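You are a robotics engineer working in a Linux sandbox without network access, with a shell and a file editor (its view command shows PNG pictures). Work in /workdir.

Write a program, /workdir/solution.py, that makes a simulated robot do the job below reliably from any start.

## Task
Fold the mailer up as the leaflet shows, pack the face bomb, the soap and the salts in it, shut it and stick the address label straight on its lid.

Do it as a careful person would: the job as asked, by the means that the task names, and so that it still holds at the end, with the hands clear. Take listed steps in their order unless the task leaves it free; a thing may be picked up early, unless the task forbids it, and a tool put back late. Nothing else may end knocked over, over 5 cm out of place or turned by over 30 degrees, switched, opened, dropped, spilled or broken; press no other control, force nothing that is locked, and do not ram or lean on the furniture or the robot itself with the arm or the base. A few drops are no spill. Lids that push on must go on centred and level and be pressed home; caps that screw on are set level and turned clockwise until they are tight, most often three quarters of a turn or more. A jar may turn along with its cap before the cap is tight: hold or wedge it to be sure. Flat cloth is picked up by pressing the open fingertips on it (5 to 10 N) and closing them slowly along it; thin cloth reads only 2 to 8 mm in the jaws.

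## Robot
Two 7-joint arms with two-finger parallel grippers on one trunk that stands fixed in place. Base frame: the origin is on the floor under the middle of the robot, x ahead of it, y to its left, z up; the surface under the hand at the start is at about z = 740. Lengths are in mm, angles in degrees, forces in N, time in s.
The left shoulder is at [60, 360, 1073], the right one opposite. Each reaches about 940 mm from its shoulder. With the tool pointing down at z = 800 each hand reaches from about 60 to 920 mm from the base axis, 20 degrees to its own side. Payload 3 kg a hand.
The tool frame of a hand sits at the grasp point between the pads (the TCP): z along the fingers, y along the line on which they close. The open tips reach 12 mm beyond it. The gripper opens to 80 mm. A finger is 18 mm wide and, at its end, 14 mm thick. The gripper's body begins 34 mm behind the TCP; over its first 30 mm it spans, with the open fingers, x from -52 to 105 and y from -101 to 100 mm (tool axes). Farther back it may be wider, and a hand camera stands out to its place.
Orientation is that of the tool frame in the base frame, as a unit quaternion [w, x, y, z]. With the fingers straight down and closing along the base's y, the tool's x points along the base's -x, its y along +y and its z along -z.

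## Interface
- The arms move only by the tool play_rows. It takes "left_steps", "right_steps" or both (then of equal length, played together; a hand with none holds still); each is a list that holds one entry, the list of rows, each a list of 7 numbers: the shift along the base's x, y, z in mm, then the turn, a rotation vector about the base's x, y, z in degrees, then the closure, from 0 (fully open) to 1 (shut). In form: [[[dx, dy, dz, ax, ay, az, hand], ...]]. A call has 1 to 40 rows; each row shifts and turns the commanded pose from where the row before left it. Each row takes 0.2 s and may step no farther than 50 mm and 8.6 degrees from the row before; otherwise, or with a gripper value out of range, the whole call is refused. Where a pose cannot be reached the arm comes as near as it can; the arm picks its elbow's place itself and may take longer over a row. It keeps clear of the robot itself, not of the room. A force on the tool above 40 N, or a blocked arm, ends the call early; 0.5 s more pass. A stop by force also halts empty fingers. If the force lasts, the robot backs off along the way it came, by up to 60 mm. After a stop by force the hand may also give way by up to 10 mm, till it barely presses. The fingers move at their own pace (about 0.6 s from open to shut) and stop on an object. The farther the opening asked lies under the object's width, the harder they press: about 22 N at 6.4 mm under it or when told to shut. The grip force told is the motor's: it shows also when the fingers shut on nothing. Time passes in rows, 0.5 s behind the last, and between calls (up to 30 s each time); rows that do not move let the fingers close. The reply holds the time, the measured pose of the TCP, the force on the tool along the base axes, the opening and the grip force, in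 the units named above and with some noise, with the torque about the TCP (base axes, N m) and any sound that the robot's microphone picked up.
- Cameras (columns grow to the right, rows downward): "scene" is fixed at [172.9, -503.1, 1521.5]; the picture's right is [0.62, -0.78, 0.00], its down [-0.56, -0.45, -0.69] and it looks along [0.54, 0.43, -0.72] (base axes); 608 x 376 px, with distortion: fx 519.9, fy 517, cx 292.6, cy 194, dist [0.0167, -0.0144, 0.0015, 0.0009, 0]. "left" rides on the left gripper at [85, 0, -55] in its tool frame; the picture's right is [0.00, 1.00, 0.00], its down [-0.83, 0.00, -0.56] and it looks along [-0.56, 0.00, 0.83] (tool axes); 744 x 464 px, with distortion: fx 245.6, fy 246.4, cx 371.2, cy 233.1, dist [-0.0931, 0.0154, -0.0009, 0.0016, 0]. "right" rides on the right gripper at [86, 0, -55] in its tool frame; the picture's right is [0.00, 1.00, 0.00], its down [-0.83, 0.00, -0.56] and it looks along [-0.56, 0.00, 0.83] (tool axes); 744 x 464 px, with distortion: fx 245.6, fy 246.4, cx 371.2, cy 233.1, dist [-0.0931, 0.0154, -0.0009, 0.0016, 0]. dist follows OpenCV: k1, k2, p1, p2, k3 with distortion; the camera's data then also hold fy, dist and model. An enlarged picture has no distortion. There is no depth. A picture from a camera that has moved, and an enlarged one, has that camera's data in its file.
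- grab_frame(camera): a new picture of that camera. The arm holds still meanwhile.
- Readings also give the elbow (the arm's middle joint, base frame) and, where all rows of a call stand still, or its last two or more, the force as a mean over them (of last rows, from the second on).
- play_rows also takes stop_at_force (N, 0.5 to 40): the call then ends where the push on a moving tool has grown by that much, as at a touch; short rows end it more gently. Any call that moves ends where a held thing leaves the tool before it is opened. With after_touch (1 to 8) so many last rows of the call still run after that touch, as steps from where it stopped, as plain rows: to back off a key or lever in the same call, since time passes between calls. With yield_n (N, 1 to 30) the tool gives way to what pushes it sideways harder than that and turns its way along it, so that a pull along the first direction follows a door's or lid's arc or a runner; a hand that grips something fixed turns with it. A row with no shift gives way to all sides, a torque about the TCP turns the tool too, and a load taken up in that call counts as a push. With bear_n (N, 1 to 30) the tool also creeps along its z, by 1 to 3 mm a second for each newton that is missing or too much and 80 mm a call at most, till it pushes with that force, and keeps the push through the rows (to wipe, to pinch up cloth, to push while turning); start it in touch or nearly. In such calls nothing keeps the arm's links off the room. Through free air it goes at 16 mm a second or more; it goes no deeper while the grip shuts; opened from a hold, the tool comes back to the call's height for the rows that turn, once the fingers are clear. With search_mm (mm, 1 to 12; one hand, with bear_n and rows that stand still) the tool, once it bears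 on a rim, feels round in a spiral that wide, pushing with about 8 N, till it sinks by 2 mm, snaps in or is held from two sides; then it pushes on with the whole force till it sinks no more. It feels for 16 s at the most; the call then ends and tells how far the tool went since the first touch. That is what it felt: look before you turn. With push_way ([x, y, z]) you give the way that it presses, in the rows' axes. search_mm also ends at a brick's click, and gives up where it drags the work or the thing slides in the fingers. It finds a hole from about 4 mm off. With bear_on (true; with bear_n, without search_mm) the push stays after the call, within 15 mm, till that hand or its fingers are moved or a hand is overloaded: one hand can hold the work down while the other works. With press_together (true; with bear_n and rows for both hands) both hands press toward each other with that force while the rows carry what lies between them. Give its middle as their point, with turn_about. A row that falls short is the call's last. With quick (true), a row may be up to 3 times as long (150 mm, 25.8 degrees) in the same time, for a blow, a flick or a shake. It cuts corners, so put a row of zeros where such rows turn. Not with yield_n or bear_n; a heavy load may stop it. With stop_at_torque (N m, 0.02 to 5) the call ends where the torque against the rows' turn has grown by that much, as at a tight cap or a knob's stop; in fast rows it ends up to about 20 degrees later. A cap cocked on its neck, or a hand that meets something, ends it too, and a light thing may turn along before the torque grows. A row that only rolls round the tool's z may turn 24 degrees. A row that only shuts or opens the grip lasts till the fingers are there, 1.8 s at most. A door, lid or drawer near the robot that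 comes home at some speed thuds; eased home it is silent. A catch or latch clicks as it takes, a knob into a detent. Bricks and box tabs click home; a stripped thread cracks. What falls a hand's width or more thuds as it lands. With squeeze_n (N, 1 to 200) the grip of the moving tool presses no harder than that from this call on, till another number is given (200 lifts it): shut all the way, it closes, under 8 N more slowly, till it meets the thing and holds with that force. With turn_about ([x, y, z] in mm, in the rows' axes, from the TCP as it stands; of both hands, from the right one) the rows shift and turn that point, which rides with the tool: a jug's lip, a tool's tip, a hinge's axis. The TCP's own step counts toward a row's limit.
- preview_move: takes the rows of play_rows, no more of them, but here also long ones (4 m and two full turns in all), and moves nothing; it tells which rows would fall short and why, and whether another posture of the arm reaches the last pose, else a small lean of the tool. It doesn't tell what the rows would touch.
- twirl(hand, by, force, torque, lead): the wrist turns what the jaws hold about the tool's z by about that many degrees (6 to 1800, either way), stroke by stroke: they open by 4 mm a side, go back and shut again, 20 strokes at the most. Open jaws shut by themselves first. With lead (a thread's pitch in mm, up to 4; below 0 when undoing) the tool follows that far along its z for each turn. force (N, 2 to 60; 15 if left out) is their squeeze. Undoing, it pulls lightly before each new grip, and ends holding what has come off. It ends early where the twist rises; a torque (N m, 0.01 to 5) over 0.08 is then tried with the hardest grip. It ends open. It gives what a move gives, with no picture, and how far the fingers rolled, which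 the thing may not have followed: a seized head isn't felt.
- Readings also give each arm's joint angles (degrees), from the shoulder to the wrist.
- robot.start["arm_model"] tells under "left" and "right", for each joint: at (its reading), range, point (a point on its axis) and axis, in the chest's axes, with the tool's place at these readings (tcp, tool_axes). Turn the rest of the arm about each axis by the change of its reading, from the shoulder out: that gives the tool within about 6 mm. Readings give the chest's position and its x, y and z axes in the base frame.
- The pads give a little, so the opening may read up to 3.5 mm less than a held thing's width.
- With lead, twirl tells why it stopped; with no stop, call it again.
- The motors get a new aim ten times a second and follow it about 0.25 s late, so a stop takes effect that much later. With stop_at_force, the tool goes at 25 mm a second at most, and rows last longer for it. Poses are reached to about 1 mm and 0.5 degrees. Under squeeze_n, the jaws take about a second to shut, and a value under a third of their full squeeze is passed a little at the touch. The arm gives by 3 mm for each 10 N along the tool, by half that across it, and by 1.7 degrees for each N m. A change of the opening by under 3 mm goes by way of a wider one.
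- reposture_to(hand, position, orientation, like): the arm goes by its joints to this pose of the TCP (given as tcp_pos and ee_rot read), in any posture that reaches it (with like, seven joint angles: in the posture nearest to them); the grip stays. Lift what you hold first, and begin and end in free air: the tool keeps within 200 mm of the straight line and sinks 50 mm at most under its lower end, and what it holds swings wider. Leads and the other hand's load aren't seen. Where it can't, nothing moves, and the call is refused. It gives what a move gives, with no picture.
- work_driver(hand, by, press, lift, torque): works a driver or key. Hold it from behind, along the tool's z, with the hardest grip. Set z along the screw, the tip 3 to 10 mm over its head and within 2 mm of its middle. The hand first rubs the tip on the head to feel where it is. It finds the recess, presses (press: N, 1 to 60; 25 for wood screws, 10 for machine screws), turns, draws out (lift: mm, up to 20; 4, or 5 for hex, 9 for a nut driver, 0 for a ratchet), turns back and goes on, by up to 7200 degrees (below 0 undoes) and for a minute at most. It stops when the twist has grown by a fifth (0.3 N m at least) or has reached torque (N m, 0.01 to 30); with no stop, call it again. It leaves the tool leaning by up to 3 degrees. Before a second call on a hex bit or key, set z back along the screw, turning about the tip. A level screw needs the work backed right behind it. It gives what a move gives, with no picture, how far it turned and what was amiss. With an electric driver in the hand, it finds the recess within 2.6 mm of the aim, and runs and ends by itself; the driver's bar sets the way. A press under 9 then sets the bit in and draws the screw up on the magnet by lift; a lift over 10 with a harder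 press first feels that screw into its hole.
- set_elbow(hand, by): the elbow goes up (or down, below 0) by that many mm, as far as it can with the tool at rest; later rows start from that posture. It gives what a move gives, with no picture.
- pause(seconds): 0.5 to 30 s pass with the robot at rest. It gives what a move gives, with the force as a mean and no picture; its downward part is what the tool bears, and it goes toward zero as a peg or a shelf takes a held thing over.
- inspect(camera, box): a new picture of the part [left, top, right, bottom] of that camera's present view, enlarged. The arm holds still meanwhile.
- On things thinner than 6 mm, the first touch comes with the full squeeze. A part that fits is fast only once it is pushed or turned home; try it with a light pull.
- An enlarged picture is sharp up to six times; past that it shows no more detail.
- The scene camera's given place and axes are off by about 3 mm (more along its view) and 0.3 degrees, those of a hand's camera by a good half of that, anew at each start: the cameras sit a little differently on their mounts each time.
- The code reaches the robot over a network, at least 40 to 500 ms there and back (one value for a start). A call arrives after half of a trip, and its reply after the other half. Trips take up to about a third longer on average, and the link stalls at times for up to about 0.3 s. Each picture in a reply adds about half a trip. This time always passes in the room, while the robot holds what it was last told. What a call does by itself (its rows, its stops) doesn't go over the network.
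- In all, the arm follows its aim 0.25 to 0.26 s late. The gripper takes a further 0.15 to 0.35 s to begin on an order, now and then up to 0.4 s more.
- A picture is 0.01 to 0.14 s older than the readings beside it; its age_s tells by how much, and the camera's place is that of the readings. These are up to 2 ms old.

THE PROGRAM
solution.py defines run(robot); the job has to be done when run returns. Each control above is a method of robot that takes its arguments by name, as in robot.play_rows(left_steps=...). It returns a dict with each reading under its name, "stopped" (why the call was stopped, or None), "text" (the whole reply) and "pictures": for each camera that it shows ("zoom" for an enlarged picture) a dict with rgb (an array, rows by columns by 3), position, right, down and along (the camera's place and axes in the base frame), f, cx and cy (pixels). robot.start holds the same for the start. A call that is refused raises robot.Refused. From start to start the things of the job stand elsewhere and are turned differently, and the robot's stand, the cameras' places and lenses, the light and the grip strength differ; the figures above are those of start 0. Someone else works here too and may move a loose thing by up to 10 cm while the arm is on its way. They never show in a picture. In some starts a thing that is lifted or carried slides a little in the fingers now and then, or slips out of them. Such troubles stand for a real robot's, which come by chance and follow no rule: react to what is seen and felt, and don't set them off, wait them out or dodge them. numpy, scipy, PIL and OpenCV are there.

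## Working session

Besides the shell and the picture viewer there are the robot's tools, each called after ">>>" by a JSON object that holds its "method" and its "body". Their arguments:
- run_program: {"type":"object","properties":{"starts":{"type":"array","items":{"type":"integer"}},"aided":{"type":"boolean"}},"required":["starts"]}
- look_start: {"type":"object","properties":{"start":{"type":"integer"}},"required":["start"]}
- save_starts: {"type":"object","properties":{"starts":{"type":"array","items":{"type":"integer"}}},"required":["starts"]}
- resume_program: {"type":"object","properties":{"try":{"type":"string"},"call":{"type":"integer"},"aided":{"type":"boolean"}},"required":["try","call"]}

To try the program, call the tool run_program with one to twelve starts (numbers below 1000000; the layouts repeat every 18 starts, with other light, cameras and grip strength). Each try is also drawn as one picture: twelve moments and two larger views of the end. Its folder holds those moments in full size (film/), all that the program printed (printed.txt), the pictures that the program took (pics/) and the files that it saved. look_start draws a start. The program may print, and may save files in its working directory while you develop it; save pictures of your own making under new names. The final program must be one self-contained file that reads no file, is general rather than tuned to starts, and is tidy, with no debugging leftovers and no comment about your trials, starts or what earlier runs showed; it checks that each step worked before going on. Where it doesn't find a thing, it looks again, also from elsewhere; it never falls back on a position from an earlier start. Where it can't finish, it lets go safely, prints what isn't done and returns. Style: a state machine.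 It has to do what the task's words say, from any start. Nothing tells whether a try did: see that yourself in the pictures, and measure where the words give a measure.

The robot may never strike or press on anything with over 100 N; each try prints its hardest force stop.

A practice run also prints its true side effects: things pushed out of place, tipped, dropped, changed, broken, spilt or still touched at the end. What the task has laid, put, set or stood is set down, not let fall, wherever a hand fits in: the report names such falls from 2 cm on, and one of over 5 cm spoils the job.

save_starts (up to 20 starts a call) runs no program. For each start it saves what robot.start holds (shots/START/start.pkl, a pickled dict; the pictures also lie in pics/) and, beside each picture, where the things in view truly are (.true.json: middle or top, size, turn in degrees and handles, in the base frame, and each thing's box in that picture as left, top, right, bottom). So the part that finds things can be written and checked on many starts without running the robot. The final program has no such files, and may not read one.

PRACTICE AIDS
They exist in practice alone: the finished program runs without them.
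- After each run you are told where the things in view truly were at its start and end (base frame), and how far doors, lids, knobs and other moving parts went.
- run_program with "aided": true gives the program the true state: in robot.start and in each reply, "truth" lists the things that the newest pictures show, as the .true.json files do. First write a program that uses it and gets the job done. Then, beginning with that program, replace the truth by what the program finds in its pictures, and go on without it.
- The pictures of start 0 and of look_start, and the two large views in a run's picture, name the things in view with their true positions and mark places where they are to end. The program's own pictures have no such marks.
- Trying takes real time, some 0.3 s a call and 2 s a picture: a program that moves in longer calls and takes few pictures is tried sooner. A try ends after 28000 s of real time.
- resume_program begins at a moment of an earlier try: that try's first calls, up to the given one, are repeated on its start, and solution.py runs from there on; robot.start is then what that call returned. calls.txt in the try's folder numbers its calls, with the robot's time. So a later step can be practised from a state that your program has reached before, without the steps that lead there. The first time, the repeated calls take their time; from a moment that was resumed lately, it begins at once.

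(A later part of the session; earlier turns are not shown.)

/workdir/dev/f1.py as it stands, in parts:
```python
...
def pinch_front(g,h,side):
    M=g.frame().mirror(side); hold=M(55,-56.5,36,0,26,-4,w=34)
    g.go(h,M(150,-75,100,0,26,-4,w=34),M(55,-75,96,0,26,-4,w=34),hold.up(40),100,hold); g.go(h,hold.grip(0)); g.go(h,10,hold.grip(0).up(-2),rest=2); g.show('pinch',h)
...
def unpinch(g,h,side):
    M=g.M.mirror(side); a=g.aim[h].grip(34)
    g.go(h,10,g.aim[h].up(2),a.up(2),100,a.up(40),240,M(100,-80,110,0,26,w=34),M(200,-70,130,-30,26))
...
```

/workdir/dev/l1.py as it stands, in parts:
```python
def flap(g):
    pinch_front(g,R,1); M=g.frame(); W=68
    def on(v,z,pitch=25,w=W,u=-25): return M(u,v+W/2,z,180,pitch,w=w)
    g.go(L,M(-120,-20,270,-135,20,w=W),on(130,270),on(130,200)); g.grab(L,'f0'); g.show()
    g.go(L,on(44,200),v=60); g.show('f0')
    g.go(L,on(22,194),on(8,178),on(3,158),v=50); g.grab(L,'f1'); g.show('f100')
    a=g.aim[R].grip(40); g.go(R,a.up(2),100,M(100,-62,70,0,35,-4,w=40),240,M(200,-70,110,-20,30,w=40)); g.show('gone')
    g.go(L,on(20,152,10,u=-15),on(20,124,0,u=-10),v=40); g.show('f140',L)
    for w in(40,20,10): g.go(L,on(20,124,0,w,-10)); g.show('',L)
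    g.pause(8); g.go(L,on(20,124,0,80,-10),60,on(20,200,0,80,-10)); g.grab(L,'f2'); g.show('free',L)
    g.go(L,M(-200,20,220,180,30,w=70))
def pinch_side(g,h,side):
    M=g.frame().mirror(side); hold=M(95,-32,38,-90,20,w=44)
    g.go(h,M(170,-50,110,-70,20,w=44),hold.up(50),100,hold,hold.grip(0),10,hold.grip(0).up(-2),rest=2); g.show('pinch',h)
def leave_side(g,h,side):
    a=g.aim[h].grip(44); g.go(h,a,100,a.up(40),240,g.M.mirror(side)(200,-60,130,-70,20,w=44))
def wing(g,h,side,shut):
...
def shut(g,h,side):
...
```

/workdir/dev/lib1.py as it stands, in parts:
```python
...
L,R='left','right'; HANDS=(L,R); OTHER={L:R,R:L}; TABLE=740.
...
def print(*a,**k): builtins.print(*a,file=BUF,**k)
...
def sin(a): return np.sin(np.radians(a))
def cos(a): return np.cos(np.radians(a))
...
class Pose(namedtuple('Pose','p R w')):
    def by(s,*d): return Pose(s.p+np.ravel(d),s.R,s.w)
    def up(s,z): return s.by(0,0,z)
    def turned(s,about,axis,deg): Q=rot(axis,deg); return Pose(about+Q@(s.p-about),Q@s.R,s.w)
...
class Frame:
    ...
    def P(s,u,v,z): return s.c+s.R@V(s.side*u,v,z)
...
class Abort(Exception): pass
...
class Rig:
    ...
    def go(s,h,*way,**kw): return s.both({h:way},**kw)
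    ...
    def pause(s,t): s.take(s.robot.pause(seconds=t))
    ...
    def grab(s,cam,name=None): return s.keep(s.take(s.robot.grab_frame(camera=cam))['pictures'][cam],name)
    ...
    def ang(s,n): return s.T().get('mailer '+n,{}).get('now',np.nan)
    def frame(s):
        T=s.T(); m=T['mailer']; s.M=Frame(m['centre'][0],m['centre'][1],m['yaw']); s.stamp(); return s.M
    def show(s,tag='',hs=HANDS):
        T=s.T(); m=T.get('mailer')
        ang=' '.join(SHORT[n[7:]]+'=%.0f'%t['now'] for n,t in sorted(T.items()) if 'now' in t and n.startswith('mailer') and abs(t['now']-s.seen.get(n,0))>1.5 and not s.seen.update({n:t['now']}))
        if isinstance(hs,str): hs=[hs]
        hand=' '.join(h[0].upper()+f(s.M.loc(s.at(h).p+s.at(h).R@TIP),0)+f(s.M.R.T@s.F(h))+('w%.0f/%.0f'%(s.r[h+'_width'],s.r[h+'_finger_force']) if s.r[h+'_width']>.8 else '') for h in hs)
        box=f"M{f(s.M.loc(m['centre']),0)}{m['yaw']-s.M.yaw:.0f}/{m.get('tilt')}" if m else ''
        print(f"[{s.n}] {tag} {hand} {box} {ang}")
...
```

```bash
cd /workdir; N=120 ./last | cut -c1-150 | tail -n +19
```

```text
[101] held L(-68,40,36)(-0.1,-0.5,0.2) M(1,0,1)0/0 beL=167
[102] free L(-133,-29,80)(-1.5,0.2,0.0) M(1,0,1)0/0 beL=99
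[104] held L(-74,-29,24)(-0.3,0.6,0.0) M(1,-1,1)0/0 feL=152
[106] free L(-136,-24,86)(1.4,0.4,-0.2) M(1,0,2)0/0 feL=90
[107] stood L(-95,15,48)(-0.2,1.8,7.4) M(1,0,1)0/0 
[110]  L(-149,-25,100)(0.7,0.5,0.1) R(56,-56,35)(-0.9,0.4,4.4)w3/41 M(0,-1,2)0/0 
[112] tilt L(-247,-3,11)(0.1,0.1,0.2) R(60,-56,48)(0.2,-0.4,-0.9)w3/41 M(2,0,20)0/5 B=91
    inner z 39.0
[113] under L(-220,-2,11)(-1.4,-0.1,2.6) R(61,-56,48)(-0.1,0.0,-0.6)w3/41 M(2,0,20)0/5 
[114] down L(-217,-2,21)(-1.0,0.4,-0.4) R(56,-55,35)(1.1,-0.7,7.5)w3/42 M(1,1,2)0/0 iL=5 oL=10 tL=6
[115] a60 L(-165,-1,85)(-1.7,-0.3,0.1) R(57,-54,36)(0.8,-0.3,6.0)w3/41 M(2,2,2)0/0 oL=53 tL=8
[117] p140 L(-93,5,24)(2.0,0.1,1.5)w60/0 R(57,-54,35)(0.6,-0.2,5.4)w3/42 M(1,2,1)0/0 beL=91 iL=46 oL=89 tL=98
[120] shut L(-94,6,26)(-0.3,-0.8,6.5)w11/13 M(-0,2,1)0/0 iL=107 oL=90 tL=69
   > 121 heard: click, click
[124] press L(-95,4,17)(-5.4,1.9,9.4)w10/7 M(0,0,1)1/0 iL=98 tL=82
[125] press L(-95,4,16)(-5.2,-1.7,22.9)w10/7 M(0,0,1)1/0 beL=90 iL=92 tL=89
[127] free L(-93,-16,101)(-0.3,0.2,-0.3)w30/0 M(-0,2,2)0/0 iL=90
[132] grip L(-252,-99,9)(-0.2,0.1,0.3)w44/40 M(0,0,1)0/0 
[133] up L(-251,-98,96)(-0.4,0.2,-1.1)w44/41 M(0,0,1)0/0 
[134] above L(-43,12,25)(-0.2,-0.8,-0.8)w44/41 M(0,0,1)0/0 
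[135] down L(-44,12,13)(-0.3,-0.1,-0.3)w44/41 M(1,3,1)1/0 
[136] open L(-44,12,13)(0.4,0.0,-0.2)w52/0 M(1,3,1)1/0 
[138]  L(-20,-53,170)(0.0,0.7,0.5)w80/0 R(280,-60,199)(0.1,-0.1,0.1) M(1,3,1)1/0 
     face bomb (-45,10,15) 0
     soap (-272,-14,14) 0
     salts (-288,70,15) 0
[141] grip L(-271,-15,8)(0.5,-0.0,-0.1)w41/41 M(0,0,1)0/0 
[142] up L(-272,-16,100)(0.3,-0.1,-0.4)w41/41 M(0,0,1)0/0 
[143] above L(44,19,26)(0.0,-0.2,-0.6)w41/41 M(-0,1,1)0/0 
[144] down L(44,18,11)(-0.2,-0.7,2.0)w41/41 M(1,3,1)1/0 
[145] open L(45,18,12)(1.3,-0.2,3.6)w49/0 M(-1,5,1)1/0 
[147]  L(-20,-51,169)(0.4,0.2,1.0)w80/0 R(278,-68,199)(0.4,0.2,0.4) M(-1,4,1)1/0 
     face bomb (-46,10,15) 0
     soap (44,14,13) 0
     salts (-285,71,15) 0
[150] grip L(-283,61,14)(0.1,0.0,0.0)w39/41 M(0,0,1)0/0 
[151] up L(-283,61,103)(0.2,-0.5,-0.8)w39/41 M(0,0,1)0/0 
[152] above L(-2,-14,27)(0.7,0.6,0.2)w39/41 M(0,0,1)0/0 
[153] down L(-2,-14,21)(-0.0,0.3,-0.6)w39/41 M(0,0,1)0/0 
[154] open L(-2,-14,21)(0.3,0.1,0.0)w47/0 M(0,0,1)0/0 
[156]  L(-19,-53,170)(-0.6,0.2,-0.3)w80/0 R(278,-76,199)(1.1,0.8,0.3) M(0,0,1)0/0 
     face bomb (-51,12,15) 0
     soap (44,14,13) 0
     salts (-2,-5,14) 0
LID
   STOP 157 row 16 (right hand): the force on the tool passed its limit at 40 N (
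[157] jolt L(-26,-51,168)(0.2,-1.0,-0.2)w80/0 R(54,-64,85)(-0.5,-0.8,-0.8)w34/0 M(0,0,1)0/0 
   STOP 159 row 3 (left hand): the force on the tool passed its limit at 40 N (th
[159] ABORT L(-22,-50,173)(-1.1,-1.4,0.0)w80/0 R(57,-71,93)(1.1,0.4,-0.1)w34/0 M(0,0,1)0/0 
```

```bash
cd /workdir/dev
cat > m.py <<'E'
def main(g):
    g.go(L,g.M(-230,-30,250,-135,20,w=68))
    print('LID'); flap(g); pinch_side(g,R,1); wing(g,L,-1,20); leave_side(g,R,1)
E
./mk lib1.py f1.py p1.py l1.py m.py @41:156
```

```text
041_start17 156 None
```

>>> {"method": "resume_program", "body": {"try": "041_start17", "call": 156, "aided": true}}

```text
start 17: the program ran to its end; ended at 489 s after 32 calls; force stops 0; side effects: none; picture: runs/042_start17/film.png
truly, at the start (base frame, mm): mailer middle [548.0, -18.0, 741.0], turned -97.0 degrees; face bomb middle [472.0, 265.0, 756.0], turned -139.0 degrees; mailer inside top [552.0, -18.0, 743.0], turned -97.0 degrees; soap middle [556.0, 278.0, 754.0], turned -81.0 degrees; salts middle [640.0, 292.0, 755.0], turned -81.0 degrees; address label middle [600.0, -459.0, 815.0], turned -70.0 degrees; mailer right wall top middle [530.0, -177.0, 741.0], turned to 0.0 degrees (shut 90.0, open 0.0); mailer right inner wall middle [526.0, -208.0, 741.0], turned to 0.0 degrees (shut 90.0, open 0.0); mailer right outer wall middle [533.0, -144.0, 741.0], turned to -0.0 degrees (shut 90.0, open 0.0); mailer right front ear middle [453.0, -126.0, 741.0], turned to -0.0 degrees (shut 90.0, open 0.0); mailer right back ear middle [616.0, -145.0, 741.0], turned to 0.0 degrees (shut 90.0, open 0.0); mailer right lid wing middle [700.0, -144.0, 741.0], turned to 0.0 degrees (shut 90.0, open 0.0); mailer front wall middle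 [466.0, -8.0, 741.0], turned to 0.0 degrees (shut 90.0, open 0.0); mailer back wall middle [631.0, -27.0, 741.0], turned to -0.0 degrees (shut 90.0, open 0.0); order pan middle [556.0, 278.0, 745.0], turned -81.0 degrees; mailer lid middle [712.0, -37.0, 741.0], turned to -0.0 degrees (shut 90.0, open 0.0)
truly, at the end (base frame, mm): mailer middle [640.0, -47.0, 741.0], turned -97.0 degrees; face bomb middle [655.0, -5.0, 755.0], turned -153.0 degrees; mailer inside top [644.0, -48.0, 743.0], turned -97.0 degrees; soap middle [650.0, -98.0, 753.0], turned -98.0 degrees; salts middle [637.0, -47.0, 754.0], turned -97.0 degrees; address label middle [600.0, -459.0, 815.0], turned -70.0 degrees; mailer right lid wing middle [671.0, -160.0, 851.0], turned to -0.9 degrees (shut 90.0, open 0.0); mailer right wall top middle [628.0, -141.0, 800.0], turned to 77.2 degrees (shut 90.0, open 0.0); mailer left lid wing middle [676.0, 35.0, 845.0], turned to 92.1 degrees (shut 90.0, open 0.0); mailer right front ear middle [596.0, -137.0, 771.0], turned to 89.5 degrees (shut 90.0, open 0.0); mailer right outer wall middle [627.0, -145.0, 771.0], turned to 89.6 degrees (shut 90.0, open 0.0); mailer right inner wall middle [628.0, -138.0, 773.0], turned to 101.9 degrees (shut 90.0, open 0.0); mailer left wall top middle [652.0, 47.0, 799.0], turned to 93.7 degrees (shut 90.0, open 0.0); mailer left outer wall middle [653.0, 51.0, 771.0], turned to 89.5 degrees (shut 90.0, open 0.0); mailer left inner wall middle [652.0, 44.0, 771.0], turned to 85.6 degrees (shut 90.0, open 0.0); mailer left back ear middle [685.0, 43.0, 771.0], turned to 89.4 degrees (shut 90.0, open 0.0)
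truly, parts that move: mailer right wall top turns from 90 (shut) to 0 (open) degrees: 0 at the start, 0 to 81.7 on the way, 77.2 at the end; mailer right inner wall turns from 90 (shut) to 0 (open) degrees: 0 at the start, 0 to 117.6 on the way, 101.9 at the end; mailer right outer wall turns from 90 (shut) to 0 (open) degrees: -0 at the start, -0 to 90.4 on the way, 89.6 at the end; mailer right front ear turns from 90 (shut) to 0 (open) degrees: -0 at the start, -0 to 91.9 on the way, 89.5 at the end; mailer right back ear turns from 90 (shut) to 0 (open) degrees: 0 at the start, 0 to 90.4 on the way, 89.4 at the end; mailer right lid wing turns from 90 (shut) to 0 (open) degrees: 0 at the start, -8.1 to 0 on the way, -0.9 at the end; mailer front wall turns from 90 (shut) to 0 (open) degrees: 0 at the start, 0 to 86.9 on the way, 85.9 at the end; mailer back wall turns from 90 (shut) to 0 (open) degrees: -0 at the start, -0 to 91.4 on the way, 84.9 at the end
```

```bash
cd /workdir; N=120 ./last | cut -c1-170
```

```text
/workdir/runs/042_start17
LID
[160] pinch R(55,-56,37)(-0.2,-0.5,5.3)w3/41 M(1,1,2)-2/0 B=91 F=87 feL=89 lid=-14 beR=90 feR=90 iR=98 oR=90 tR=81
[162]  L(-27,164,201)(0.0,-0.2,0.4)w68/0 R(56,-55,37)(-1.2,-0.7,6.1)w3/41 M(1,0,2)0/0 tL=90
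[163] f0 L(-25,78,201)(-0.1,1.0,-1.3)w68/0 R(56,-56,37)(1.0,-1.3,4.4)w3/41 M(0,0,2)0/0 lid=8
[165] f100 L(-26,39,169)(-0.5,5.4,16.7)w68/0 R(55,-56,37)(1.3,-4.9,2.8)w3/41 M(0,-1,1)1/0 lid=13 flap=69
[166] gone L(-24,35,161)(0.4,-1.4,4.0)w68/0 R(200,-72,111)(-0.8,0.2,0.3)w40/0 M(2,11,1)3/0 oL=90 lid=22 flap=66
[167] f140 L(-10,52,127)(-1.8,-2.1,3.8)w68/1 M(18,63,1)-2/0 lid=47 wgR=-5 flap=53
[168]  L(-10,53,126)(-0.5,-0.9,3.0)w40/0 M(17,79,1)-2/0 flap=50
[169]  L(-9,53,126)(0.1,-0.5,2.8)w20/0 M(17,87,1)-3/0 lid=49 wgR=-7 flap=44
[170]  L(-9,53,126)(0.1,-0.2,2.7)w10/0 M(17,87,1)-2/0 flap=40
[173] free L(-10,54,201)(0.2,0.1,0.0)w80/0 M(18,86,1)-2/0 lid=28 wgR=-1 flap=35
[175] pinch R(95,-32,38)(0.6,-0.6,4.7)w9/41 M(-0,1,2)0/0 
[177]  L(-121,134,122)(-0.3,0.3,0.5)w70/0 M(1,0,1)0/0 
[178]  L(-115,61,122)(-3.2,3.4,-0.2)w70/0 M(-1,-1,2)1/0 wgL=13 flap=31
[179]  L(-97,47,124)(-15.2,6.7,2.5)w69/0 M(3,-4,5)1/2 wgL=42 flap=29
[181]  L(-56,50,121)(-1.0,-0.9,0.0)w70/0 M(3,2,2)-1/0 wgL=147 tL=94 lid=15 iR=102 tR=79
[182]  L(-55,50,122)(-0.8,-0.8,-0.0)w40/1 M(3,2,1)-1/0 B=88 wgL=152 lid=12
[183]  L(-55,50,122)(-0.8,-1.5,-0.1)w20/2 M(3,2,2)-1/0 B=85 wgL=154
[186] free L(-160,50,121)(0.9,0.2,-0.2)w80/0 M(2,1,1)-1/0 beL=89 wgL=92 lid=20
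```

```bash
cd /workdir; ./last 3 0.6 f0 f1 f2 g0left g1left g2left >/dev/null; cat mont.py
```

```text
import sys,numpy as np
from PIL import Image
def mont(files,out,cols=3,scale=1.0):
    ims=[Image.open(f).convert('RGB') for f in files]
    w=max(i.width for i in ims);h=max(i.height for i in ims)
    rows=(len(ims)+cols-1)//cols
    M=Image.new('RGB',(w*min(cols,len(ims)),h*rows))
    for k,i in enumerate(ims): M.paste(i,((k%cols)*w,(k//cols)*h))
    if scale!=1: M=M.resize((int(M.width*scale),int(M.height*scale)),Image.LANCZOS)
    M.save(out)
if __name__=='__main__':
    mont(sys.argv[4:],sys.argv[1],int(sys.argv[2]),float(sys.argv[3]))
```

View /workdir/pics/m.png

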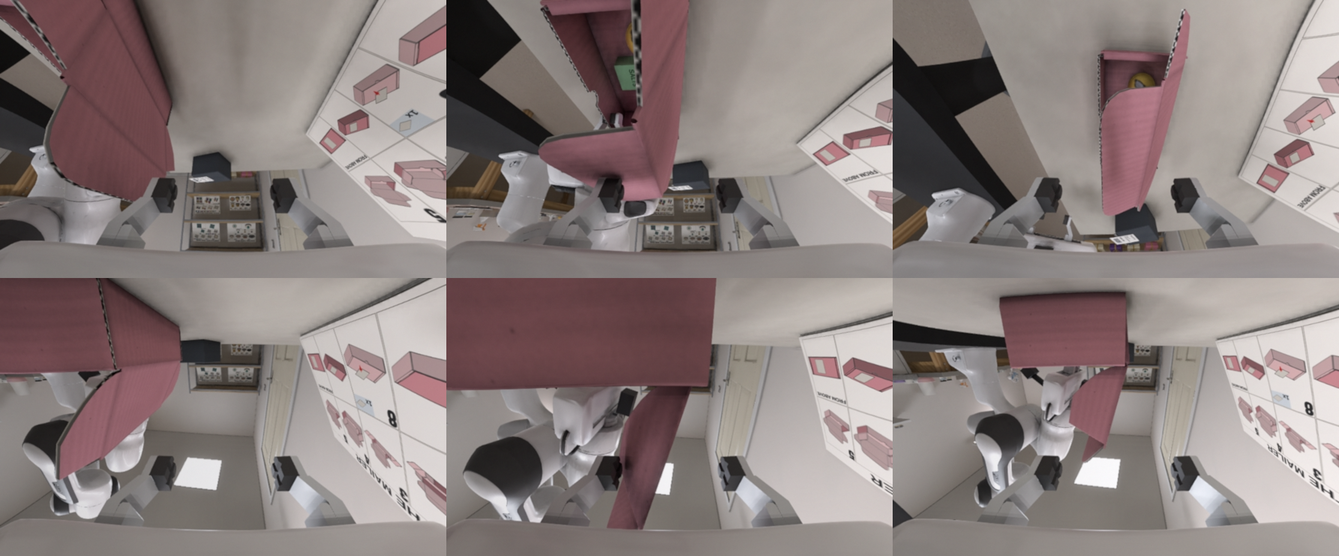

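```bash
cd /workdir/dev
python3 - <<'E'
s=open('l1.py').read()
b=s.index("def pinch_side")
s='''def flap(g):
    pinch_front(g,R,1); M=g.frame(); W=60
    def on(v,z,w=W): return M(-15,v+w/2,z,180,20,w=w,at=TOE)
    def held(lid,flap,w=0): return M(-15,55-104.5*sin(lid),95.5+104.5*cos(lid),180,20,w=w).turned(M.P(0,55-104.5*sin(lid),59.5+104.5*cos(lid)),M.R[:,0],lid+flap)
    g.go(L,M(-120,0,260,-135,20,w=80),held(-10,10,80).up(45),100,held(-10,10,80)); g.go(L,held(-10,10)); g.grab(L); g.show('pinched')
    g.go(L,held(-18,28),held(-25,45),v=50,rest=10); g.show('bent')
    g.go(L,held(-6,18),v=50,rest=5); g.show('centred')
    g.go(L,held(-6,18,W)); g.go(L,on(30,222),on(62,222),v=100); g.grab(L,'f0'); g.show('above')
    for z in(212,206,200,190): g.go(L,on(62,z),v=15); g.show('z')
    g.go(L,on(62,152),v=30); g.grab(L,'f1'); g.show('f119')
    g.go(L,on(54,137),on(44,126),v=30); g.show('f150')
    for w in(30,18,13): g.go(L,on(58-w,124,w) if w<30 else on(44,125,w)); g.show('',L)
    g.pause(10); g.go(L,on(-5,124,80),60,on(-5,200,80)); g.grab(L,'f2'); g.show('free',L)
    g.go(L,M(-200,20,220,180,30,w=70)); unpinch(g,R,1)
'''+s[b:]
open('l1.py','w').write(s)
E
cat > m.py <<'E'
def main(g):
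    g.go(L,g.M(-230,-30,250,-135,20,w=68))
    print('LID'); flap(g)
    if g.ang('tuck flap')<90: raise Abort()
    pinch_side(g,R,1); wing(g,L,-1,20); leave_side(g,R,1)
    pinch_side(g,L,-1); a=g.aim[L]; g.go(L,20,a.up(5),80,a.by(0,80,5),20,a.by(0,80,0),rest=2); g.grab(L)
    wing(g,R,1,20); leave_side(g,L,-1); shut(g,R,1)
E
./mk lib1.py f1.py p1.py l1.py m.py @41:156
```

```text
041_start17 156 None
```

>>> {"method": "resume_program", "body": {"try": "041_start17", "call": 156, "aided": true}}

```text
start 17: the program ran to its end; ended at 471 s after 27 calls; force stops 0; side effects: none; picture: runs/043_start17/film.png
truly, at the start (base frame, mm): mailer middle [548.0, -18.0, 741.0], turned -97.0 degrees; face bomb middle [472.0, 265.0, 756.0], turned -139.0 degrees; mailer inside top [552.0, -18.0, 743.0], turned -97.0 degrees; soap middle [556.0, 278.0, 754.0], turned -81.0 degrees; salts middle [640.0, 292.0, 755.0], turned -81.0 degrees; address label middle [600.0, -459.0, 815.0], turned -70.0 degrees; mailer right wall top middle [530.0, -177.0, 741.0], turned to 0.0 degrees (shut 90.0, open 0.0); mailer right inner wall middle [526.0, -208.0, 741.0], turned to 0.0 degrees (shut 90.0, open 0.0); mailer right outer wall middle [533.0, -144.0, 741.0], turned to -0.0 degrees (shut 90.0, open 0.0); mailer right front ear middle [453.0, -126.0, 741.0], turned to -0.0 degrees (shut 90.0, open 0.0); mailer right back ear middle [616.0, -145.0, 741.0], turned to 0.0 degrees (shut 90.0, open 0.0); mailer right lid wing middle [700.0, -144.0, 741.0], turned to 0.0 degrees (shut 90.0, open 0.0); mailer front wall middle [466.0, -8.0, 741.0], turned to 0.0 degrees (shut 90.0, open 0.0); mailer back wall middle [631.0, -27.0, 741.0], turned to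 -0.0 degrees (shut 90.0, open 0.0); order pan middle [556.0, 278.0, 745.0], turned -81.0 degrees; mailer lid middle [712.0, -37.0, 741.0], turned to -0.0 degrees (shut 90.0, open 0.0)
truly, at the end (base frame, mm): mailer middle [553.0, -22.0, 741.0], turned -95.0 degrees; face bomb middle [569.0, 23.0, 755.0], turned -150.0 degrees; mailer inside top [557.0, -22.0, 743.0], turned -95.0 degrees; soap middle [567.0, -68.0, 753.0], turned -96.0 degrees; salts middle [552.0, -18.0, 754.0], turned -94.0 degrees; address label middle [600.0, -459.0, 815.0], turned -70.0 degrees; mailer right wall top middle [545.0, -116.0, 800.0], turned to 80.1 degrees (shut 90.0, open 0.0); mailer left lid wing middle [622.0, 81.0, 852.0], turned to -0.0 degrees (shut 90.0, open 0.0); mailer right front ear middle [513.0, -114.0, 771.0], turned to 89.5 degrees (shut 90.0, open 0.0); mailer right lid wing middle [604.0, -134.0, 852.0], turned to -0.4 degrees (shut 90.0, open 0.0); mailer right outer wall middle [545.0, -120.0, 771.0], turned to 89.6 degrees (shut 90.0, open 0.0); mailer right inner wall middle [545.0, -113.0, 772.0], turned to 99.1 degrees (shut 90.0, open 0.0); mailer left wall top middle [561.0, 73.0, 800.0], turned to 89.0 degrees (shut 90.0, open 0.0); mailer tuck flap middle [602.0, -26.0, 921.0], turned to 52.3 degrees (shut 90.0, open 0.0); mailer left inner wall middle [561.0, 69.0, 771.0], turned to 90.3 degrees (shut 90.0, open 0.0); mailer front wall middle [497.0, -17.0, 770.0], turned to 86.5 degrees (shut 90.0, open 0.0)
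truly, parts that move: mailer right wall top turns from 90 (shut) to 0 (open) degrees: 0 at the start, 0 to 81.1 on the way, 80.1 at the end; mailer right inner wall turns from 90 (shut) to 0 (open) degrees: 0 at the start, 0 to 99.1 on the way, 99.1 at the end; mailer right outer wall turns from 90 (shut) to 0 (open) degrees: -0 at the start, -0 to 89.6 on the way, 89.6 at the end; mailer right front ear turns from 90 (shut) to 0 (open) degrees: -0 at the start, -0 to 89.5 on the way, 89.5 at the end; mailer right back ear turns from 90 (shut) to 0 (open) degrees: 0 at the start, 0 to 89.5 on the way, 89.5 at the end; mailer right lid wing turns from 90 (shut) to 0 (open) degrees: 0 at the start, -0.4 to 0 on the way, -0.4 at the end; mailer front wall turns from 90 (shut) to 0 (open) degrees: 0 at the start, 0 to 86.6 on the way, 86.5 at the end; mailer back wall turns from 90 (shut) to 0 (open) degrees: -0 at the start, -0 to 91.3 on the way, 91.3 at the end
```

```bash
cd /workdir; N=120 ./last | cut -c1-170
```

```text
/workdir/runs/043_start17
LID
[160] pinch R(55,-56,36)(0.1,-0.6,5.5)w3/41 M(1,1,2)-2/0 B=91 F=86 feL=90 iL=90 lid=-14 feR=90 iR=98 oR=90 tR=81
[163] pinched L(-15,71,200)(0.1,-0.1,0.3)w2/41 R(56,-55,36)(-0.2,-0.5,5.4)w3/41 M(1,0,1)0/0 lid=-11 flap=9
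[164] bent L(-16,85,192)(-0.3,-1.1,4.3)w2/41 R(56,-55,36)(-0.1,1.0,4.5)w3/41 M(1,1,1)0/0 B=88 lid=-20 flap=42
[165] centred L(-16,58,201)(-0.7,1.1,2.0)w2/41 R(56,-55,36)(0.3,0.1,4.8)w3/41 M(0,0,1)0/0 lid=-2 flap=18
[168] above L(-6,91,226)(-0.6,0.6,-0.1)w60/0 R(56,-55,36)(0.2,0.4,4.8)w3/41 M(0,0,2)0/0 lid=-9
[169] z L(-6,91,216)(0.1,0.1,0.5)w60/0 R(56,-55,36)(-0.6,-0.5,4.5)w3/41 M(0,0,2)0/0 
[170] z L(-8,91,210)(-1.0,-1.3,-0.6)w60/0 R(56,-55,36)(-0.9,-0.4,4.6)w3/41 M(0,0,2)0/0 
[171] z L(-8,91,203)(-0.4,0.1,-0.5)w60/0 R(56,-55,36)(-0.1,-1.3,6.0)w3/41 M(0,0,2)0/0 
[172] z L(-7,91,194)(0.3,-0.5,-0.3)w60/0 R(56,-55,36)(0.6,0.4,5.9)w3/41 M(0,0,2)0/0 
[174] f119 L(-8,91,160)(0.8,0.7,7.4)w60/0 R(56,-55,36)(-1.2,0.1,4.5)w3/41 M(0,0,1)0/0 lid=-23 beR=90 flap=57
[175] f150 L(-7,74,134)(-0.4,0.5,5.3)w60/1 R(56,-55,36)(1.7,-1.6,6.4)w3/41 M(0,0,1)0/0 B=86 lid=-21 flap=96
[176]  L(-7,59,132)(0.0,3.4,1.6)w38/35 M(0,0,1)0/0 lid=-9 flap=94
[177]  L(-8,51,133)(-0.0,3.5,7.1)w39/36 M(0,0,1)0/0 B=90 flap=92
[178]  L(-8,52,133)(-0.8,2.9,5.7)w39/36 M(0,0,1)0/0 lid=-10
[181] free L(-7,33,205)(-0.6,0.4,0.1)w80/0 M(0,0,1)0/0 flap=52
[183] ABORT L(-202,20,220)(0.1,0.3,-0.1)w70/0 R(200,-70,131)(0.1,0.4,0.1) M(1,-1,1)0/0 oL=90 tL=89
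```

```bash
cd /workdir; ./last 3 0.6 f0 f1 f2 >/dev/null; python3 - <<'E'
import pickle,numpy as np
S=pickle.load(open('/workdir/runs/043_start17/S.pkl','rb'))
for e in S['log']:
    if e['n'] in(165,166,168,172,174,175):
        print(e['n'],[(t['name'][7:],t['now']) for t in e.get('truth',[]) if t['name'] in('mailer lid','mailer back wall','mailer tuck flap')])
E
```

```text
165 [('tuck flap', 17.6), ('lid', -2.4), ('back wall', 87.5)]
166 [('tuck flap', 17.4), ('lid', -9.3), ('back wall', 87.5)]
168 [('tuck flap', 17.4), ('back wall', 87.5), ('lid', -9.3)]
172 [('tuck flap', 17.4), ('lid', -9.3), ('back wall', 87.5)]
174 [('tuck flap', 56.7), ('lid', -22.6), ('back wall', 87.5)]
175 [('tuck flap', 95.8), ('lid', -20.8), ('back wall', 85.7)]
```

View /workdir/pics/m.png

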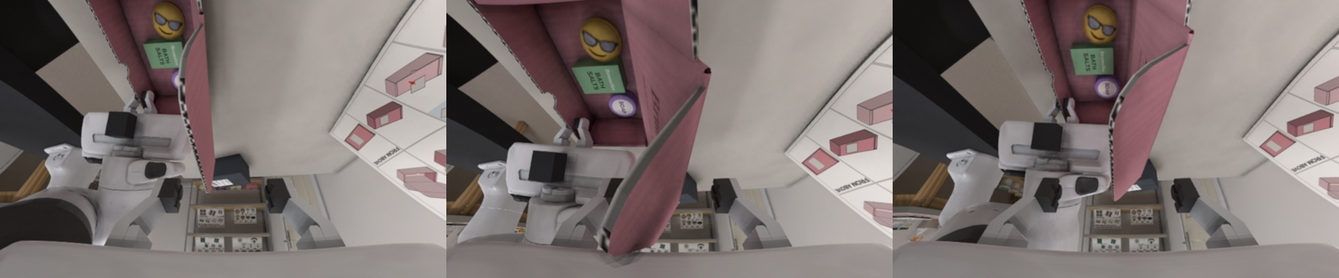

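```bash
cd /workdir/dev; python3 - <<'E'
s=open('l1.py').read()
b=s.index("def pinch_side")
s='''def flap(g):
    pinch_front(g,R,1); M=g.frame(); W=60
    def on(v,z,w=W): return M(-15,v+w/2,z,180,20,w=w,at=TOE)
    g.go(L,M(-120,0,260,-135,20,w=W),on(50,235)); g.grab(L,'f0')
    B=g.ang('back wall'); lid=g.ang('lid')+B-90; now=g.ang('tuck flap')
    def at(lid,flap):
        d=lid+flap; r,s=(51.5,7) if d<=90 else (44.5,0)
        return on(54+58*cos(B)-104.5*sin(lid)-r*sin(d)+s,59.5+104.5*cos(lid)+r*cos(d)+1.5*sin(d))
    g.go(L,at(lid,now).up(8),15,at(lid,now).up(-3),rest=2); g.show('touch')
    g.go(L,at(-8,8).up(-3),at(-3,15).up(-3),v=30); g.show('z')
    g.go(L,at(-5,30).up(-2),v=10); g.show('z')
    g.go(L,at(-15,60),at(-22,90),at(-25,115),v=30); g.grab(L,'f1'); g.show('f115')
    g.go(L,at(-17,135),at(-8,150),v=30); g.show('f150')
    for w in(30,18,13): g.go(L,on(58-w,122,w) if w<30 else on(42,125,w)); g.show('',L)
    g.pause(10); g.go(L,on(-5,124,80),60,on(-5,200,80)); g.grab(L,'f2'); g.show('free',L)
    g.go(L,M(-200,20,220,180,30,w=70)); unpinch(g,R,1)
'''+s[b:]
open('l1.py','w').write(s)
E
./mk lib1.py f1.py p1.py l1.py m.py @41:156
```

```text
041_start17 156 None
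```

>>> {"method": "resume_program", "body": {"try": "041_start17", "call": 156, "aided": true}}

```text
start 17: the program ran to its end; ended at 440 s after 12 calls; force stops 2, the hardest at 47 N; side effects: order box front is still touched; order box flap is still touched; picture: runs/044_start17/film.png
truly, at the start (base frame, mm): mailer middle [548.0, -18.0, 741.0], turned -97.0 degrees; face bomb middle [472.0, 265.0, 756.0], turned -139.0 degrees; mailer inside top [552.0, -18.0, 743.0], turned -97.0 degrees; soap middle [556.0, 278.0, 754.0], turned -81.0 degrees; salts middle [640.0, 292.0, 755.0], turned -81.0 degrees; address label middle [600.0, -459.0, 815.0], turned -70.0 degrees; mailer right wall top middle [530.0, -177.0, 741.0], turned to 0.0 degrees (shut 90.0, open 0.0); mailer right inner wall middle [526.0, -208.0, 741.0], turned to 0.0 degrees (shut 90.0, open 0.0); mailer right outer wall middle [533.0, -144.0, 741.0], turned to -0.0 degrees (shut 90.0, open 0.0); mailer right front ear middle [453.0, -126.0, 741.0], turned to -0.0 degrees (shut 90.0, open 0.0); mailer right back ear middle [616.0, -145.0, 741.0], turned to 0.0 degrees (shut 90.0, open 0.0); mailer right lid wing middle [700.0, -144.0, 741.0], turned to 0.0 degrees (shut 90.0, open 0.0); mailer front wall middle [466.0, -8.0, 741.0], turned to 0.0 degrees (shut 90.0, open 0.0); mailer back wall middle [631.0, -27.0, 741.0], turned to -0.0 degrees (shut 90.0, open 0.0); order pan middle [556.0, 278.0, 745.0], turned -81.0 degrees; mailer lid middle [712.0, -37.0, 741.0], turned to -0.0 degrees (shut 90.0, open 0.0)
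truly, at the end (base frame, mm): mailer middle [554.0, -22.0, 741.0], turned -95.0 degrees; face bomb middle [570.0, 23.0, 755.0], turned -149.0 degrees; mailer inside top [558.0, -22.0, 743.0], turned -95.0 degrees; soap middle [568.0, -68.0, 753.0], turned -96.0 degrees; salts middle [553.0, -19.0, 754.0], turned -94.0 degrees; address label middle [600.0, -459.0, 815.0], turned -70.0 degrees; mailer right front ear middle [514.0, -114.0, 771.0], turned to 89.5 degrees (shut 90.0, open 0.0); mailer tuck flap middle [604.0, -26.0, 930.0], turned to 1.5 degrees (shut 90.0, open 0.0); mailer front wall middle [498.0, -18.0, 770.0], turned to 86.4 degrees (shut 90.0, open 0.0); mailer right inner wall middle [547.0, -113.0, 772.0], turned to 98.1 degrees (shut 90.0, open 0.0); mailer right wall top middle [546.0, -117.0, 800.0], turned to 81.1 degrees (shut 90.0, open 0.0); mailer right outer wall middle [546.0, -120.0, 771.0], turned to 89.6 degrees (shut 90.0, open 0.0); mailer lid middle [606.0, -26.0, 852.0], turned to -0.5 degrees (shut 90.0, open 0.0); mailer back wall middle [607.0, -26.0, 771.0], turned to 91.2 degrees (shut 90.0, open 0.0); mailer right lid wing middle [597.0, -134.0, 853.0], turned to -0.4 degrees (shut 90.0, open 0.0); mailer left lid wing middle [614.0, 82.0, 853.0], turned to -0.0 degrees (shut 90.0, open 0.0)
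truly, parts that move: mailer right wall top turns from 90 (shut) to 0 (open) degrees: 0 at the start, 0 to 81.1 on the way, 81.1 at the end; mailer right inner wall turns from 90 (shut) to 0 (open) degrees: 0 at the start, 0 to 98.1 on the way, 98.1 at the end; mailer right outer wall turns from 90 (shut) to 0 (open) degrees: -0 at the start, -0 to 89.6 on the way, 89.6 at the end; mailer right front ear turns from 90 (shut) to 0 (open) degrees: -0 at the start, -0 to 89.5 on the way, 89.5 at the end; mailer right back ear turns from 90 (shut) to 0 (open) degrees: 0 at the start, 0 to 0 on the way, 0 at the end; mailer right lid wing turns from 90 (shut) to 0 (open) degrees: 0 at the start, -0.4 to 0 on the way, -0.4 at the end; mailer front wall turns from 90 (shut) to 0 (open) degrees: 0 at the start, 0 to 86.6 on the way, 86.4 at the end; mailer back wall turns from 90 (shut) to 0 (open) degrees: -0 at the start, -0 to 91.2 on the way, 91.2 at the end
```

```bash
cd /workdir; N=120 ./last | cut -c1-170
```

```text
/workdir/runs/044_start17
LID
[160] pinch R(55,-56,37)(-0.2,-0.4,5.6)w3/41 M(1,1,2)-2/0 B=91 F=87 feL=89 iL=90 lid=-14 feR=90 iR=98 oR=90 tR=81
[163] touch L(-8,123,214)(0.1,0.7,3.5)w60/0 R(56,-56,37)(-0.3,0.3,5.5)w3/41 M(1,0,1)0/0 
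[164] z L(-8,84,218)(-1.5,0.6,7.7)w60/0 R(56,-56,37)(0.4,0.3,6.1)w3/41 M(1,0,1)0/0 lid=-0 flap=2
[165] z L(-8,77,217)(-1.5,-0.3,7.9)w60/0 R(56,-56,37)(-1.2,1.9,4.4)w3/41 M(1,0,1)0/0 lid=2
   STOP 166 row 6 (left hand): the force on the tool passed its limit at 47 N (th
[166] jolt L(-7,84,215)(-0.5,0.7,2.2)w60/0 R(56,-56,37)(0.4,-0.5,1.5)w3/41 M(1,0,2)0/0 lid=-0
   STOP 168 row 5 (left hand): the force on the tool passed its limit at 42 N (th
[168] ABORT L(-7,84,215)(1.0,1.2,2.2)w60/0 R(56,-56,37)(-0.6,0.2,0.2)w3/41 M(1,0,1)0/0 
```

```bash
cd /workdir/dev; python3 - <<'E'
s=open('l1.py').read()
s=s.replace("""    g.go(L,M(-120,0,260,-135,20,w=W),on(50,235)); g.grab(L,'f0')
""","""    def held(lid,flap,w=0): return M(-15,55-104.5*sin(lid),95.5+104.5*cos(lid),180,20,w=w).turned(M.P(0,55-104.5*sin(lid),59.5+104.5*cos(lid)),M.R[:,0],lid+flap)
    g.go(L,M(-120,0,260,-135,20,w=80),held(-10,10,80).up(45),100,held(-10,10,80)); g.go(L,held(-10,10))
    g.go(L,held(-20,32),held(-30,55),v=50,rest=15); g.grab(L); g.show('bent')
    g.go(L,held(-15,26),v=50); g.go(L,held(-15,26,W)); g.go(L,on(40,225),v=100); g.grab(L,'f0'); g.show('above')
""")
s=s.replace("""    g.go(L,at(-8,8).up(-3),at(-3,15).up(-3),v=30); g.show('z')
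    g.go(L,at(-5,30).up(-2),v=10); g.show('z')
""","""    g.go(L,at(-12,40).up(-3),v=15); g.show('z')
""")
open('l1.py','w').write(s)
E
./mk lib1.py f1.py p1.py l1.py m.py @41:156
```

```text
041_start17 156 None
```

>>> {"method": "resume_program", "body": {"try": "041_start17", "call": 156, "aided": true}}

```text
start 17: the program ran to its end; ended at 474 s after 25 calls; force stops 0; side effects: none; picture: runs/045_start17/film.png
truly, at the start (base frame, mm): mailer middle [548.0, -18.0, 741.0], turned -97.0 degrees; face bomb middle [472.0, 265.0, 756.0], turned -139.0 degrees; mailer inside top [552.0, -18.0, 743.0], turned -97.0 degrees; soap middle [556.0, 278.0, 754.0], turned -81.0 degrees; salts middle [640.0, 292.0, 755.0], turned -81.0 degrees; address label middle [600.0, -459.0, 815.0], turned -70.0 degrees; mailer right wall top middle [530.0, -177.0, 741.0], turned to 0.0 degrees (shut 90.0, open 0.0); mailer right inner wall middle [526.0, -208.0, 741.0], turned to 0.0 degrees (shut 90.0, open 0.0); mailer right outer wall middle [533.0, -144.0, 741.0], turned to -0.0 degrees (shut 90.0, open 0.0); mailer right front ear middle [453.0, -126.0, 741.0], turned to -0.0 degrees (shut 90.0, open 0.0); mailer right back ear middle [616.0, -145.0, 741.0], turned to 0.0 degrees (shut 90.0, open 0.0); mailer right lid wing middle [700.0, -144.0, 741.0], turned to 0.0 degrees (shut 90.0, open 0.0); mailer front wall middle [466.0, -8.0, 741.0], turned to 0.0 degrees (shut 90.0, open 0.0); mailer back wall middle [631.0, -27.0, 741.0], turned to -0.0 degrees (shut 90.0, open 0.0); order pan middle [556.0, 278.0, 745.0], turned -81.0 degrees; mailer lid middle [712.0, -37.0, 741.0], turned to -0.0 degrees (shut 90.0, open 0.0)
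truly, at the end (base frame, mm): mailer middle [554.0, -22.0, 741.0], turned -95.0 degrees; face bomb middle [569.0, 23.0, 755.0], turned -150.0 degrees; mailer inside top [558.0, -22.0, 743.0], turned -95.0 degrees; soap middle [568.0, -68.0, 753.0], turned -96.0 degrees; salts middle [553.0, -18.0, 754.0], turned -94.0 degrees; address label middle [600.0, -459.0, 815.0], turned -70.0 degrees; mailer right wall top middle [546.0, -117.0, 800.0], turned to 80.2 degrees (shut 90.0, open 0.0); mailer right front ear middle [515.0, -114.0, 770.0], turned to 89.5 degrees (shut 90.0, open 0.0); mailer left lid wing middle [623.0, 81.0, 852.0], turned to -0.0 degrees (shut 90.0, open 0.0); mailer right lid wing middle [606.0, -135.0, 852.0], turned to -0.4 degrees (shut 90.0, open 0.0); mailer right outer wall middle [546.0, -120.0, 771.0], turned to 89.6 degrees (shut 90.0, open 0.0); mailer right inner wall middle [547.0, -113.0, 772.0], turned to 99.0 degrees (shut 90.0, open 0.0); mailer left wall top middle [562.0, 73.0, 800.0], turned to 89.0 degrees (shut 90.0, open 0.0); mailer tuck flap middle [600.0, -26.0, 916.0], turned to 68.8 degrees (shut 90.0, open 0.0); mailer front wall middle [498.0, -17.0, 770.0], turned to 86.6 degrees (shut 90.0, open 0.0); mailer left inner wall middle [561.0, 69.0, 771.0], turned to 90.3 degrees (shut 90.0, open 0.0)
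truly, parts that move: mailer right wall top turns from 90 (shut) to 0 (open) degrees: 0 at the start, 0 to 81.1 on the way, 80.2 at the end; mailer right inner wall turns from 90 (shut) to 0 (open) degrees: 0 at the start, 0 to 99 on the way, 99 at the end; mailer right outer wall turns from 90 (shut) to 0 (open) degrees: -0 at the start, -0 to 89.6 on the way, 89.6 at the end; mailer right front ear turns from 90 (shut) to 0 (open) degrees: -0 at the start, -0 to 89.5 on the way, 89.5 at the end; mailer right back ear turns from 90 (shut) to 0 (open) degrees: 0 at the start, 0 to 89.4 on the way, 89.4 at the end; mailer right lid wing turns from 90 (shut) to 0 (open) degrees: 0 at the start, -0.4 to 0 on the way, -0.4 at the end; mailer front wall turns from 90 (shut) to 0 (open) degrees: 0 at the start, 0 to 86.6 on the way, 86.6 at the end; mailer back wall turns from 90 (shut) to 0 (open) degrees: -0 at the start, -0 to 91.3 on the way, 91.3 at the end
```

```bash
cd /workdir; N=120 ./last | cut -c1-170
```

```text
/workdir/runs/045_start17
LID
[160] pinch R(54,-56,37)(0.0,-0.6,5.7)w3/41 M(1,1,2)-2/0 B=91 F=87 feL=89 iL=90 lid=-14 feR=90 iR=98 oR=90 tR=81
[164] bent L(-15,91,187)(0.0,-0.2,6.1)w2/41 R(56,-55,37)(0.4,0.3,4.8)w3/41 M(1,1,1)0/0 B=85 lid=-21 beR=89 flap=51
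[168] above L(-7,70,228)(-0.3,0.4,-0.8)w60/0 R(56,-55,37)(-0.3,0.1,4.0)w3/41 M(1,0,1)0/0 lid=-10 flap=24
[169] touch L(-7,115,212)(1.1,0.5,3.5)w60/0 R(56,-56,37)(0.0,-0.1,6.2)w3/41 M(1,0,1)0/0 lid=-12 flap=30
[170] z L(-8,93,210)(2.1,0.2,4.2)w60/0 R(56,-56,37)(1.5,-1.1,5.0)w3/41 M(1,0,1)0/0 lid=-7 flap=41
[172] f115 L(-7,87,161)(1.4,-0.9,2.3)w60/0 R(56,-56,37)(-0.5,-0.4,5.1)w3/41 M(1,0,1)0/0 lid=-18 flap=112
[173] f150 L(-7,74,131)(-0.2,-1.2,4.0)w60/0 R(56,-56,37)(-0.1,-0.8,6.2)w3/40 M(1,0,1)0/0 lid=-14 flap=97
[174]  L(-9,58,130)(0.9,3.4,0.1)w38/34 M(0,-1,2)1/0 B=88 lid=-10
[175]  L(-9,51,131)(-0.3,5.9,6.4)w39/36 M(0,-1,1)1/0 B=91 flap=95
[176]  L(-9,53,130)(-0.2,5.0,5.4)w38/35 M(0,-1,1)1/0 lid=-13
[179] free L(-7,34,204)(0.0,0.8,-0.6)w80/0 M(1,0,2)0/0 lid=-10 flap=69
[181] ABORT L(-200,18,223)(0.5,0.0,0.2)w70/0 R(200,-71,131)(0.6,-0.1,0.2) M(1,0,1)0/0 oL=90 tL=89
```

```bash
cd /workdir/dev; python3 - <<'E'
s=open('l1.py').read()
a=s.index("    g.go(L,at(-17,135)"); b=s.index("    g.go(L,M(-200,20,220")
s=s[:a]+'''    def clamp(n,s,w): return on(59-n,164-s,w).turned(M.P(0,59,59.5),M.R[:,0],-21)
    g.go(L,clamp(35,18,W),clamp(29,27,W),v=30); g.show('f130',L)
    g.go(L,clamp(27,30,45),clamp(26,32,34),v=30); g.show('f140',L)
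    for w in(22,15,11): g.go(L,clamp(w-2,36,w)); g.show('',L)
    g.pause(10); g.go(L,clamp(62,36,80),60,clamp(62,-40,80)); g.grab(L,'f2'); g.show('free',L)
'''+s[b:]
open('l1.py','w').write(s)
E
./mk lib1.py f1.py p1.py l1.py m.py @41:156
```

```text
041_start17 156 None
```

>>> {"method": "resume_program", "body": {"try": "041_start17", "call": 156, "aided": true}}

```text
start 17: the program ran to its end; ended at 553 s after 57 calls; force stops 0; side effects: none; picture: runs/046_start17/film.png
truly, at the start (base frame, mm): mailer middle [548.0, -18.0, 741.0], turned -97.0 degrees; face bomb middle [472.0, 265.0, 756.0], turned -139.0 degrees; mailer inside top [552.0, -18.0, 743.0], turned -97.0 degrees; soap middle [556.0, 278.0, 754.0], turned -81.0 degrees; salts middle [640.0, 292.0, 755.0], turned -81.0 degrees; address label middle [600.0, -459.0, 815.0], turned -70.0 degrees; mailer right wall top middle [530.0, -177.0, 741.0], turned to 0.0 degrees (shut 90.0, open 0.0); mailer right inner wall middle [526.0, -208.0, 741.0], turned to 0.0 degrees (shut 90.0, open 0.0); mailer right outer wall middle [533.0, -144.0, 741.0], turned to -0.0 degrees (shut 90.0, open 0.0); mailer right front ear middle [453.0, -126.0, 741.0], turned to -0.0 degrees (shut 90.0, open 0.0); mailer right back ear middle [616.0, -145.0, 741.0], turned to 0.0 degrees (shut 90.0, open 0.0); mailer right lid wing middle [700.0, -144.0, 741.0], turned to 0.0 degrees (shut 90.0, open 0.0); mailer front wall middle [466.0, -8.0, 741.0], turned to 0.0 degrees (shut 90.0, open 0.0); mailer back wall middle [631.0, -27.0, 741.0], turned to -0.0 degrees (shut 90.0, open 0.0); order pan middle [556.0, 278.0, 745.0], turned -81.0 degrees; mailer lid middle [712.0, -37.0, 741.0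], turned to -0.0 degrees (shut 90.0, open 0.0)
truly, at the end (base frame, mm): mailer middle [555.0, 58.0, 741.0], turned -94.0 degrees; address label middle [600.0, -459.0, 815.0], turned -70.0 degrees; mailer lid middle [620.0, 53.0, 851.0], turned to 0.6 degrees (shut 90.0, open 0.0); mailer tuck flap middle [599.0, 54.0, 902.0], turned to 98.5 degrees (shut 90.0, open 0.0); mailer right lid wing middle [592.0, -32.0, 854.0], turned to 90.6 degrees (shut 90.0, open 0.0); mailer back wall middle [612.0, 53.0, 771.0], turned to 84.2 degrees (shut 90.0, open 0.0); mailer left lid wing middle [606.0, 141.0, 854.0], turned to 91.2 degrees (shut 90.0, open 0.0); order pan middle [557.0, 253.0, 745.0], turned -83.0 degrees; mailer left wall top middle [563.0, 153.0, 800.0], turned to 87.8 degrees (shut 90.0, open 0.0); mailer left front ear middle [531.0, 155.0, 771.0], turned to 89.4 degrees (shut 90.0, open 0.0); mailer right back ear middle [581.0, -40.0, 771.0], turned to 89.4 degrees (shut 90.0, open 0.0); mailer left outer wall middle [563.0, 156.0, 771.0], turned to 89.5 degrees (shut 90.0, open 0.0); mailer right wall top middle [548.0, -37.0, 800.0], turned to 77.7 degrees (shut 90.0, open 0.0); mailer left inner wall middle [563.0, 149.0, 771.0], turned to 91.4 degrees (shut 90.0, open 0.0); mailer right inner wall middle [548.0, -33.0, 772.0], turned to 101.4 degrees (shut 90.0, open 0.0); mailer right outer wall middle [548.0, -40.0, 771.0], turned to 89.6 degrees (shut 90.0, open 0.0)
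truly, parts that move: mailer right wall top turns from 90 (shut) to 0 (open) degrees: 0 at the start, 0 to 81.1 on the way, 77.7 at the end; mailer right inner wall turns from 90 (shut) to 0 (open) degrees: 0 at the start, 0 to 101.4 on the way, 101.4 at the end; mailer right outer wall turns from 90 (shut) to 0 (open) degrees: -0 at the start, -0 to 90.4 on the way, 89.6 at the end; mailer right front ear turns from 90 (shut) to 0 (open) degrees: -0 at the start, -0 to 89.9 on the way, 89.5 at the end; mailer right back ear turns from 90 (shut) to 0 (open) degrees: 0 at the start, 0 to 89.5 on the way, 89.4 at the end; mailer right lid wing turns from 90 (shut) to 0 (open) degrees: 0 at the start, -0.4 to 152.5 on the way, 90.6 at the end; mailer front wall turns from 90 (shut) to 0 (open) degrees: 0 at the start, 0 to 86.6 on the way, 86.4 at the end; mailer back wall turns from 90 (shut) to 0 (open) degrees: -0 at the start, -0 to 91.2 on the way, 84.2 at the end
```

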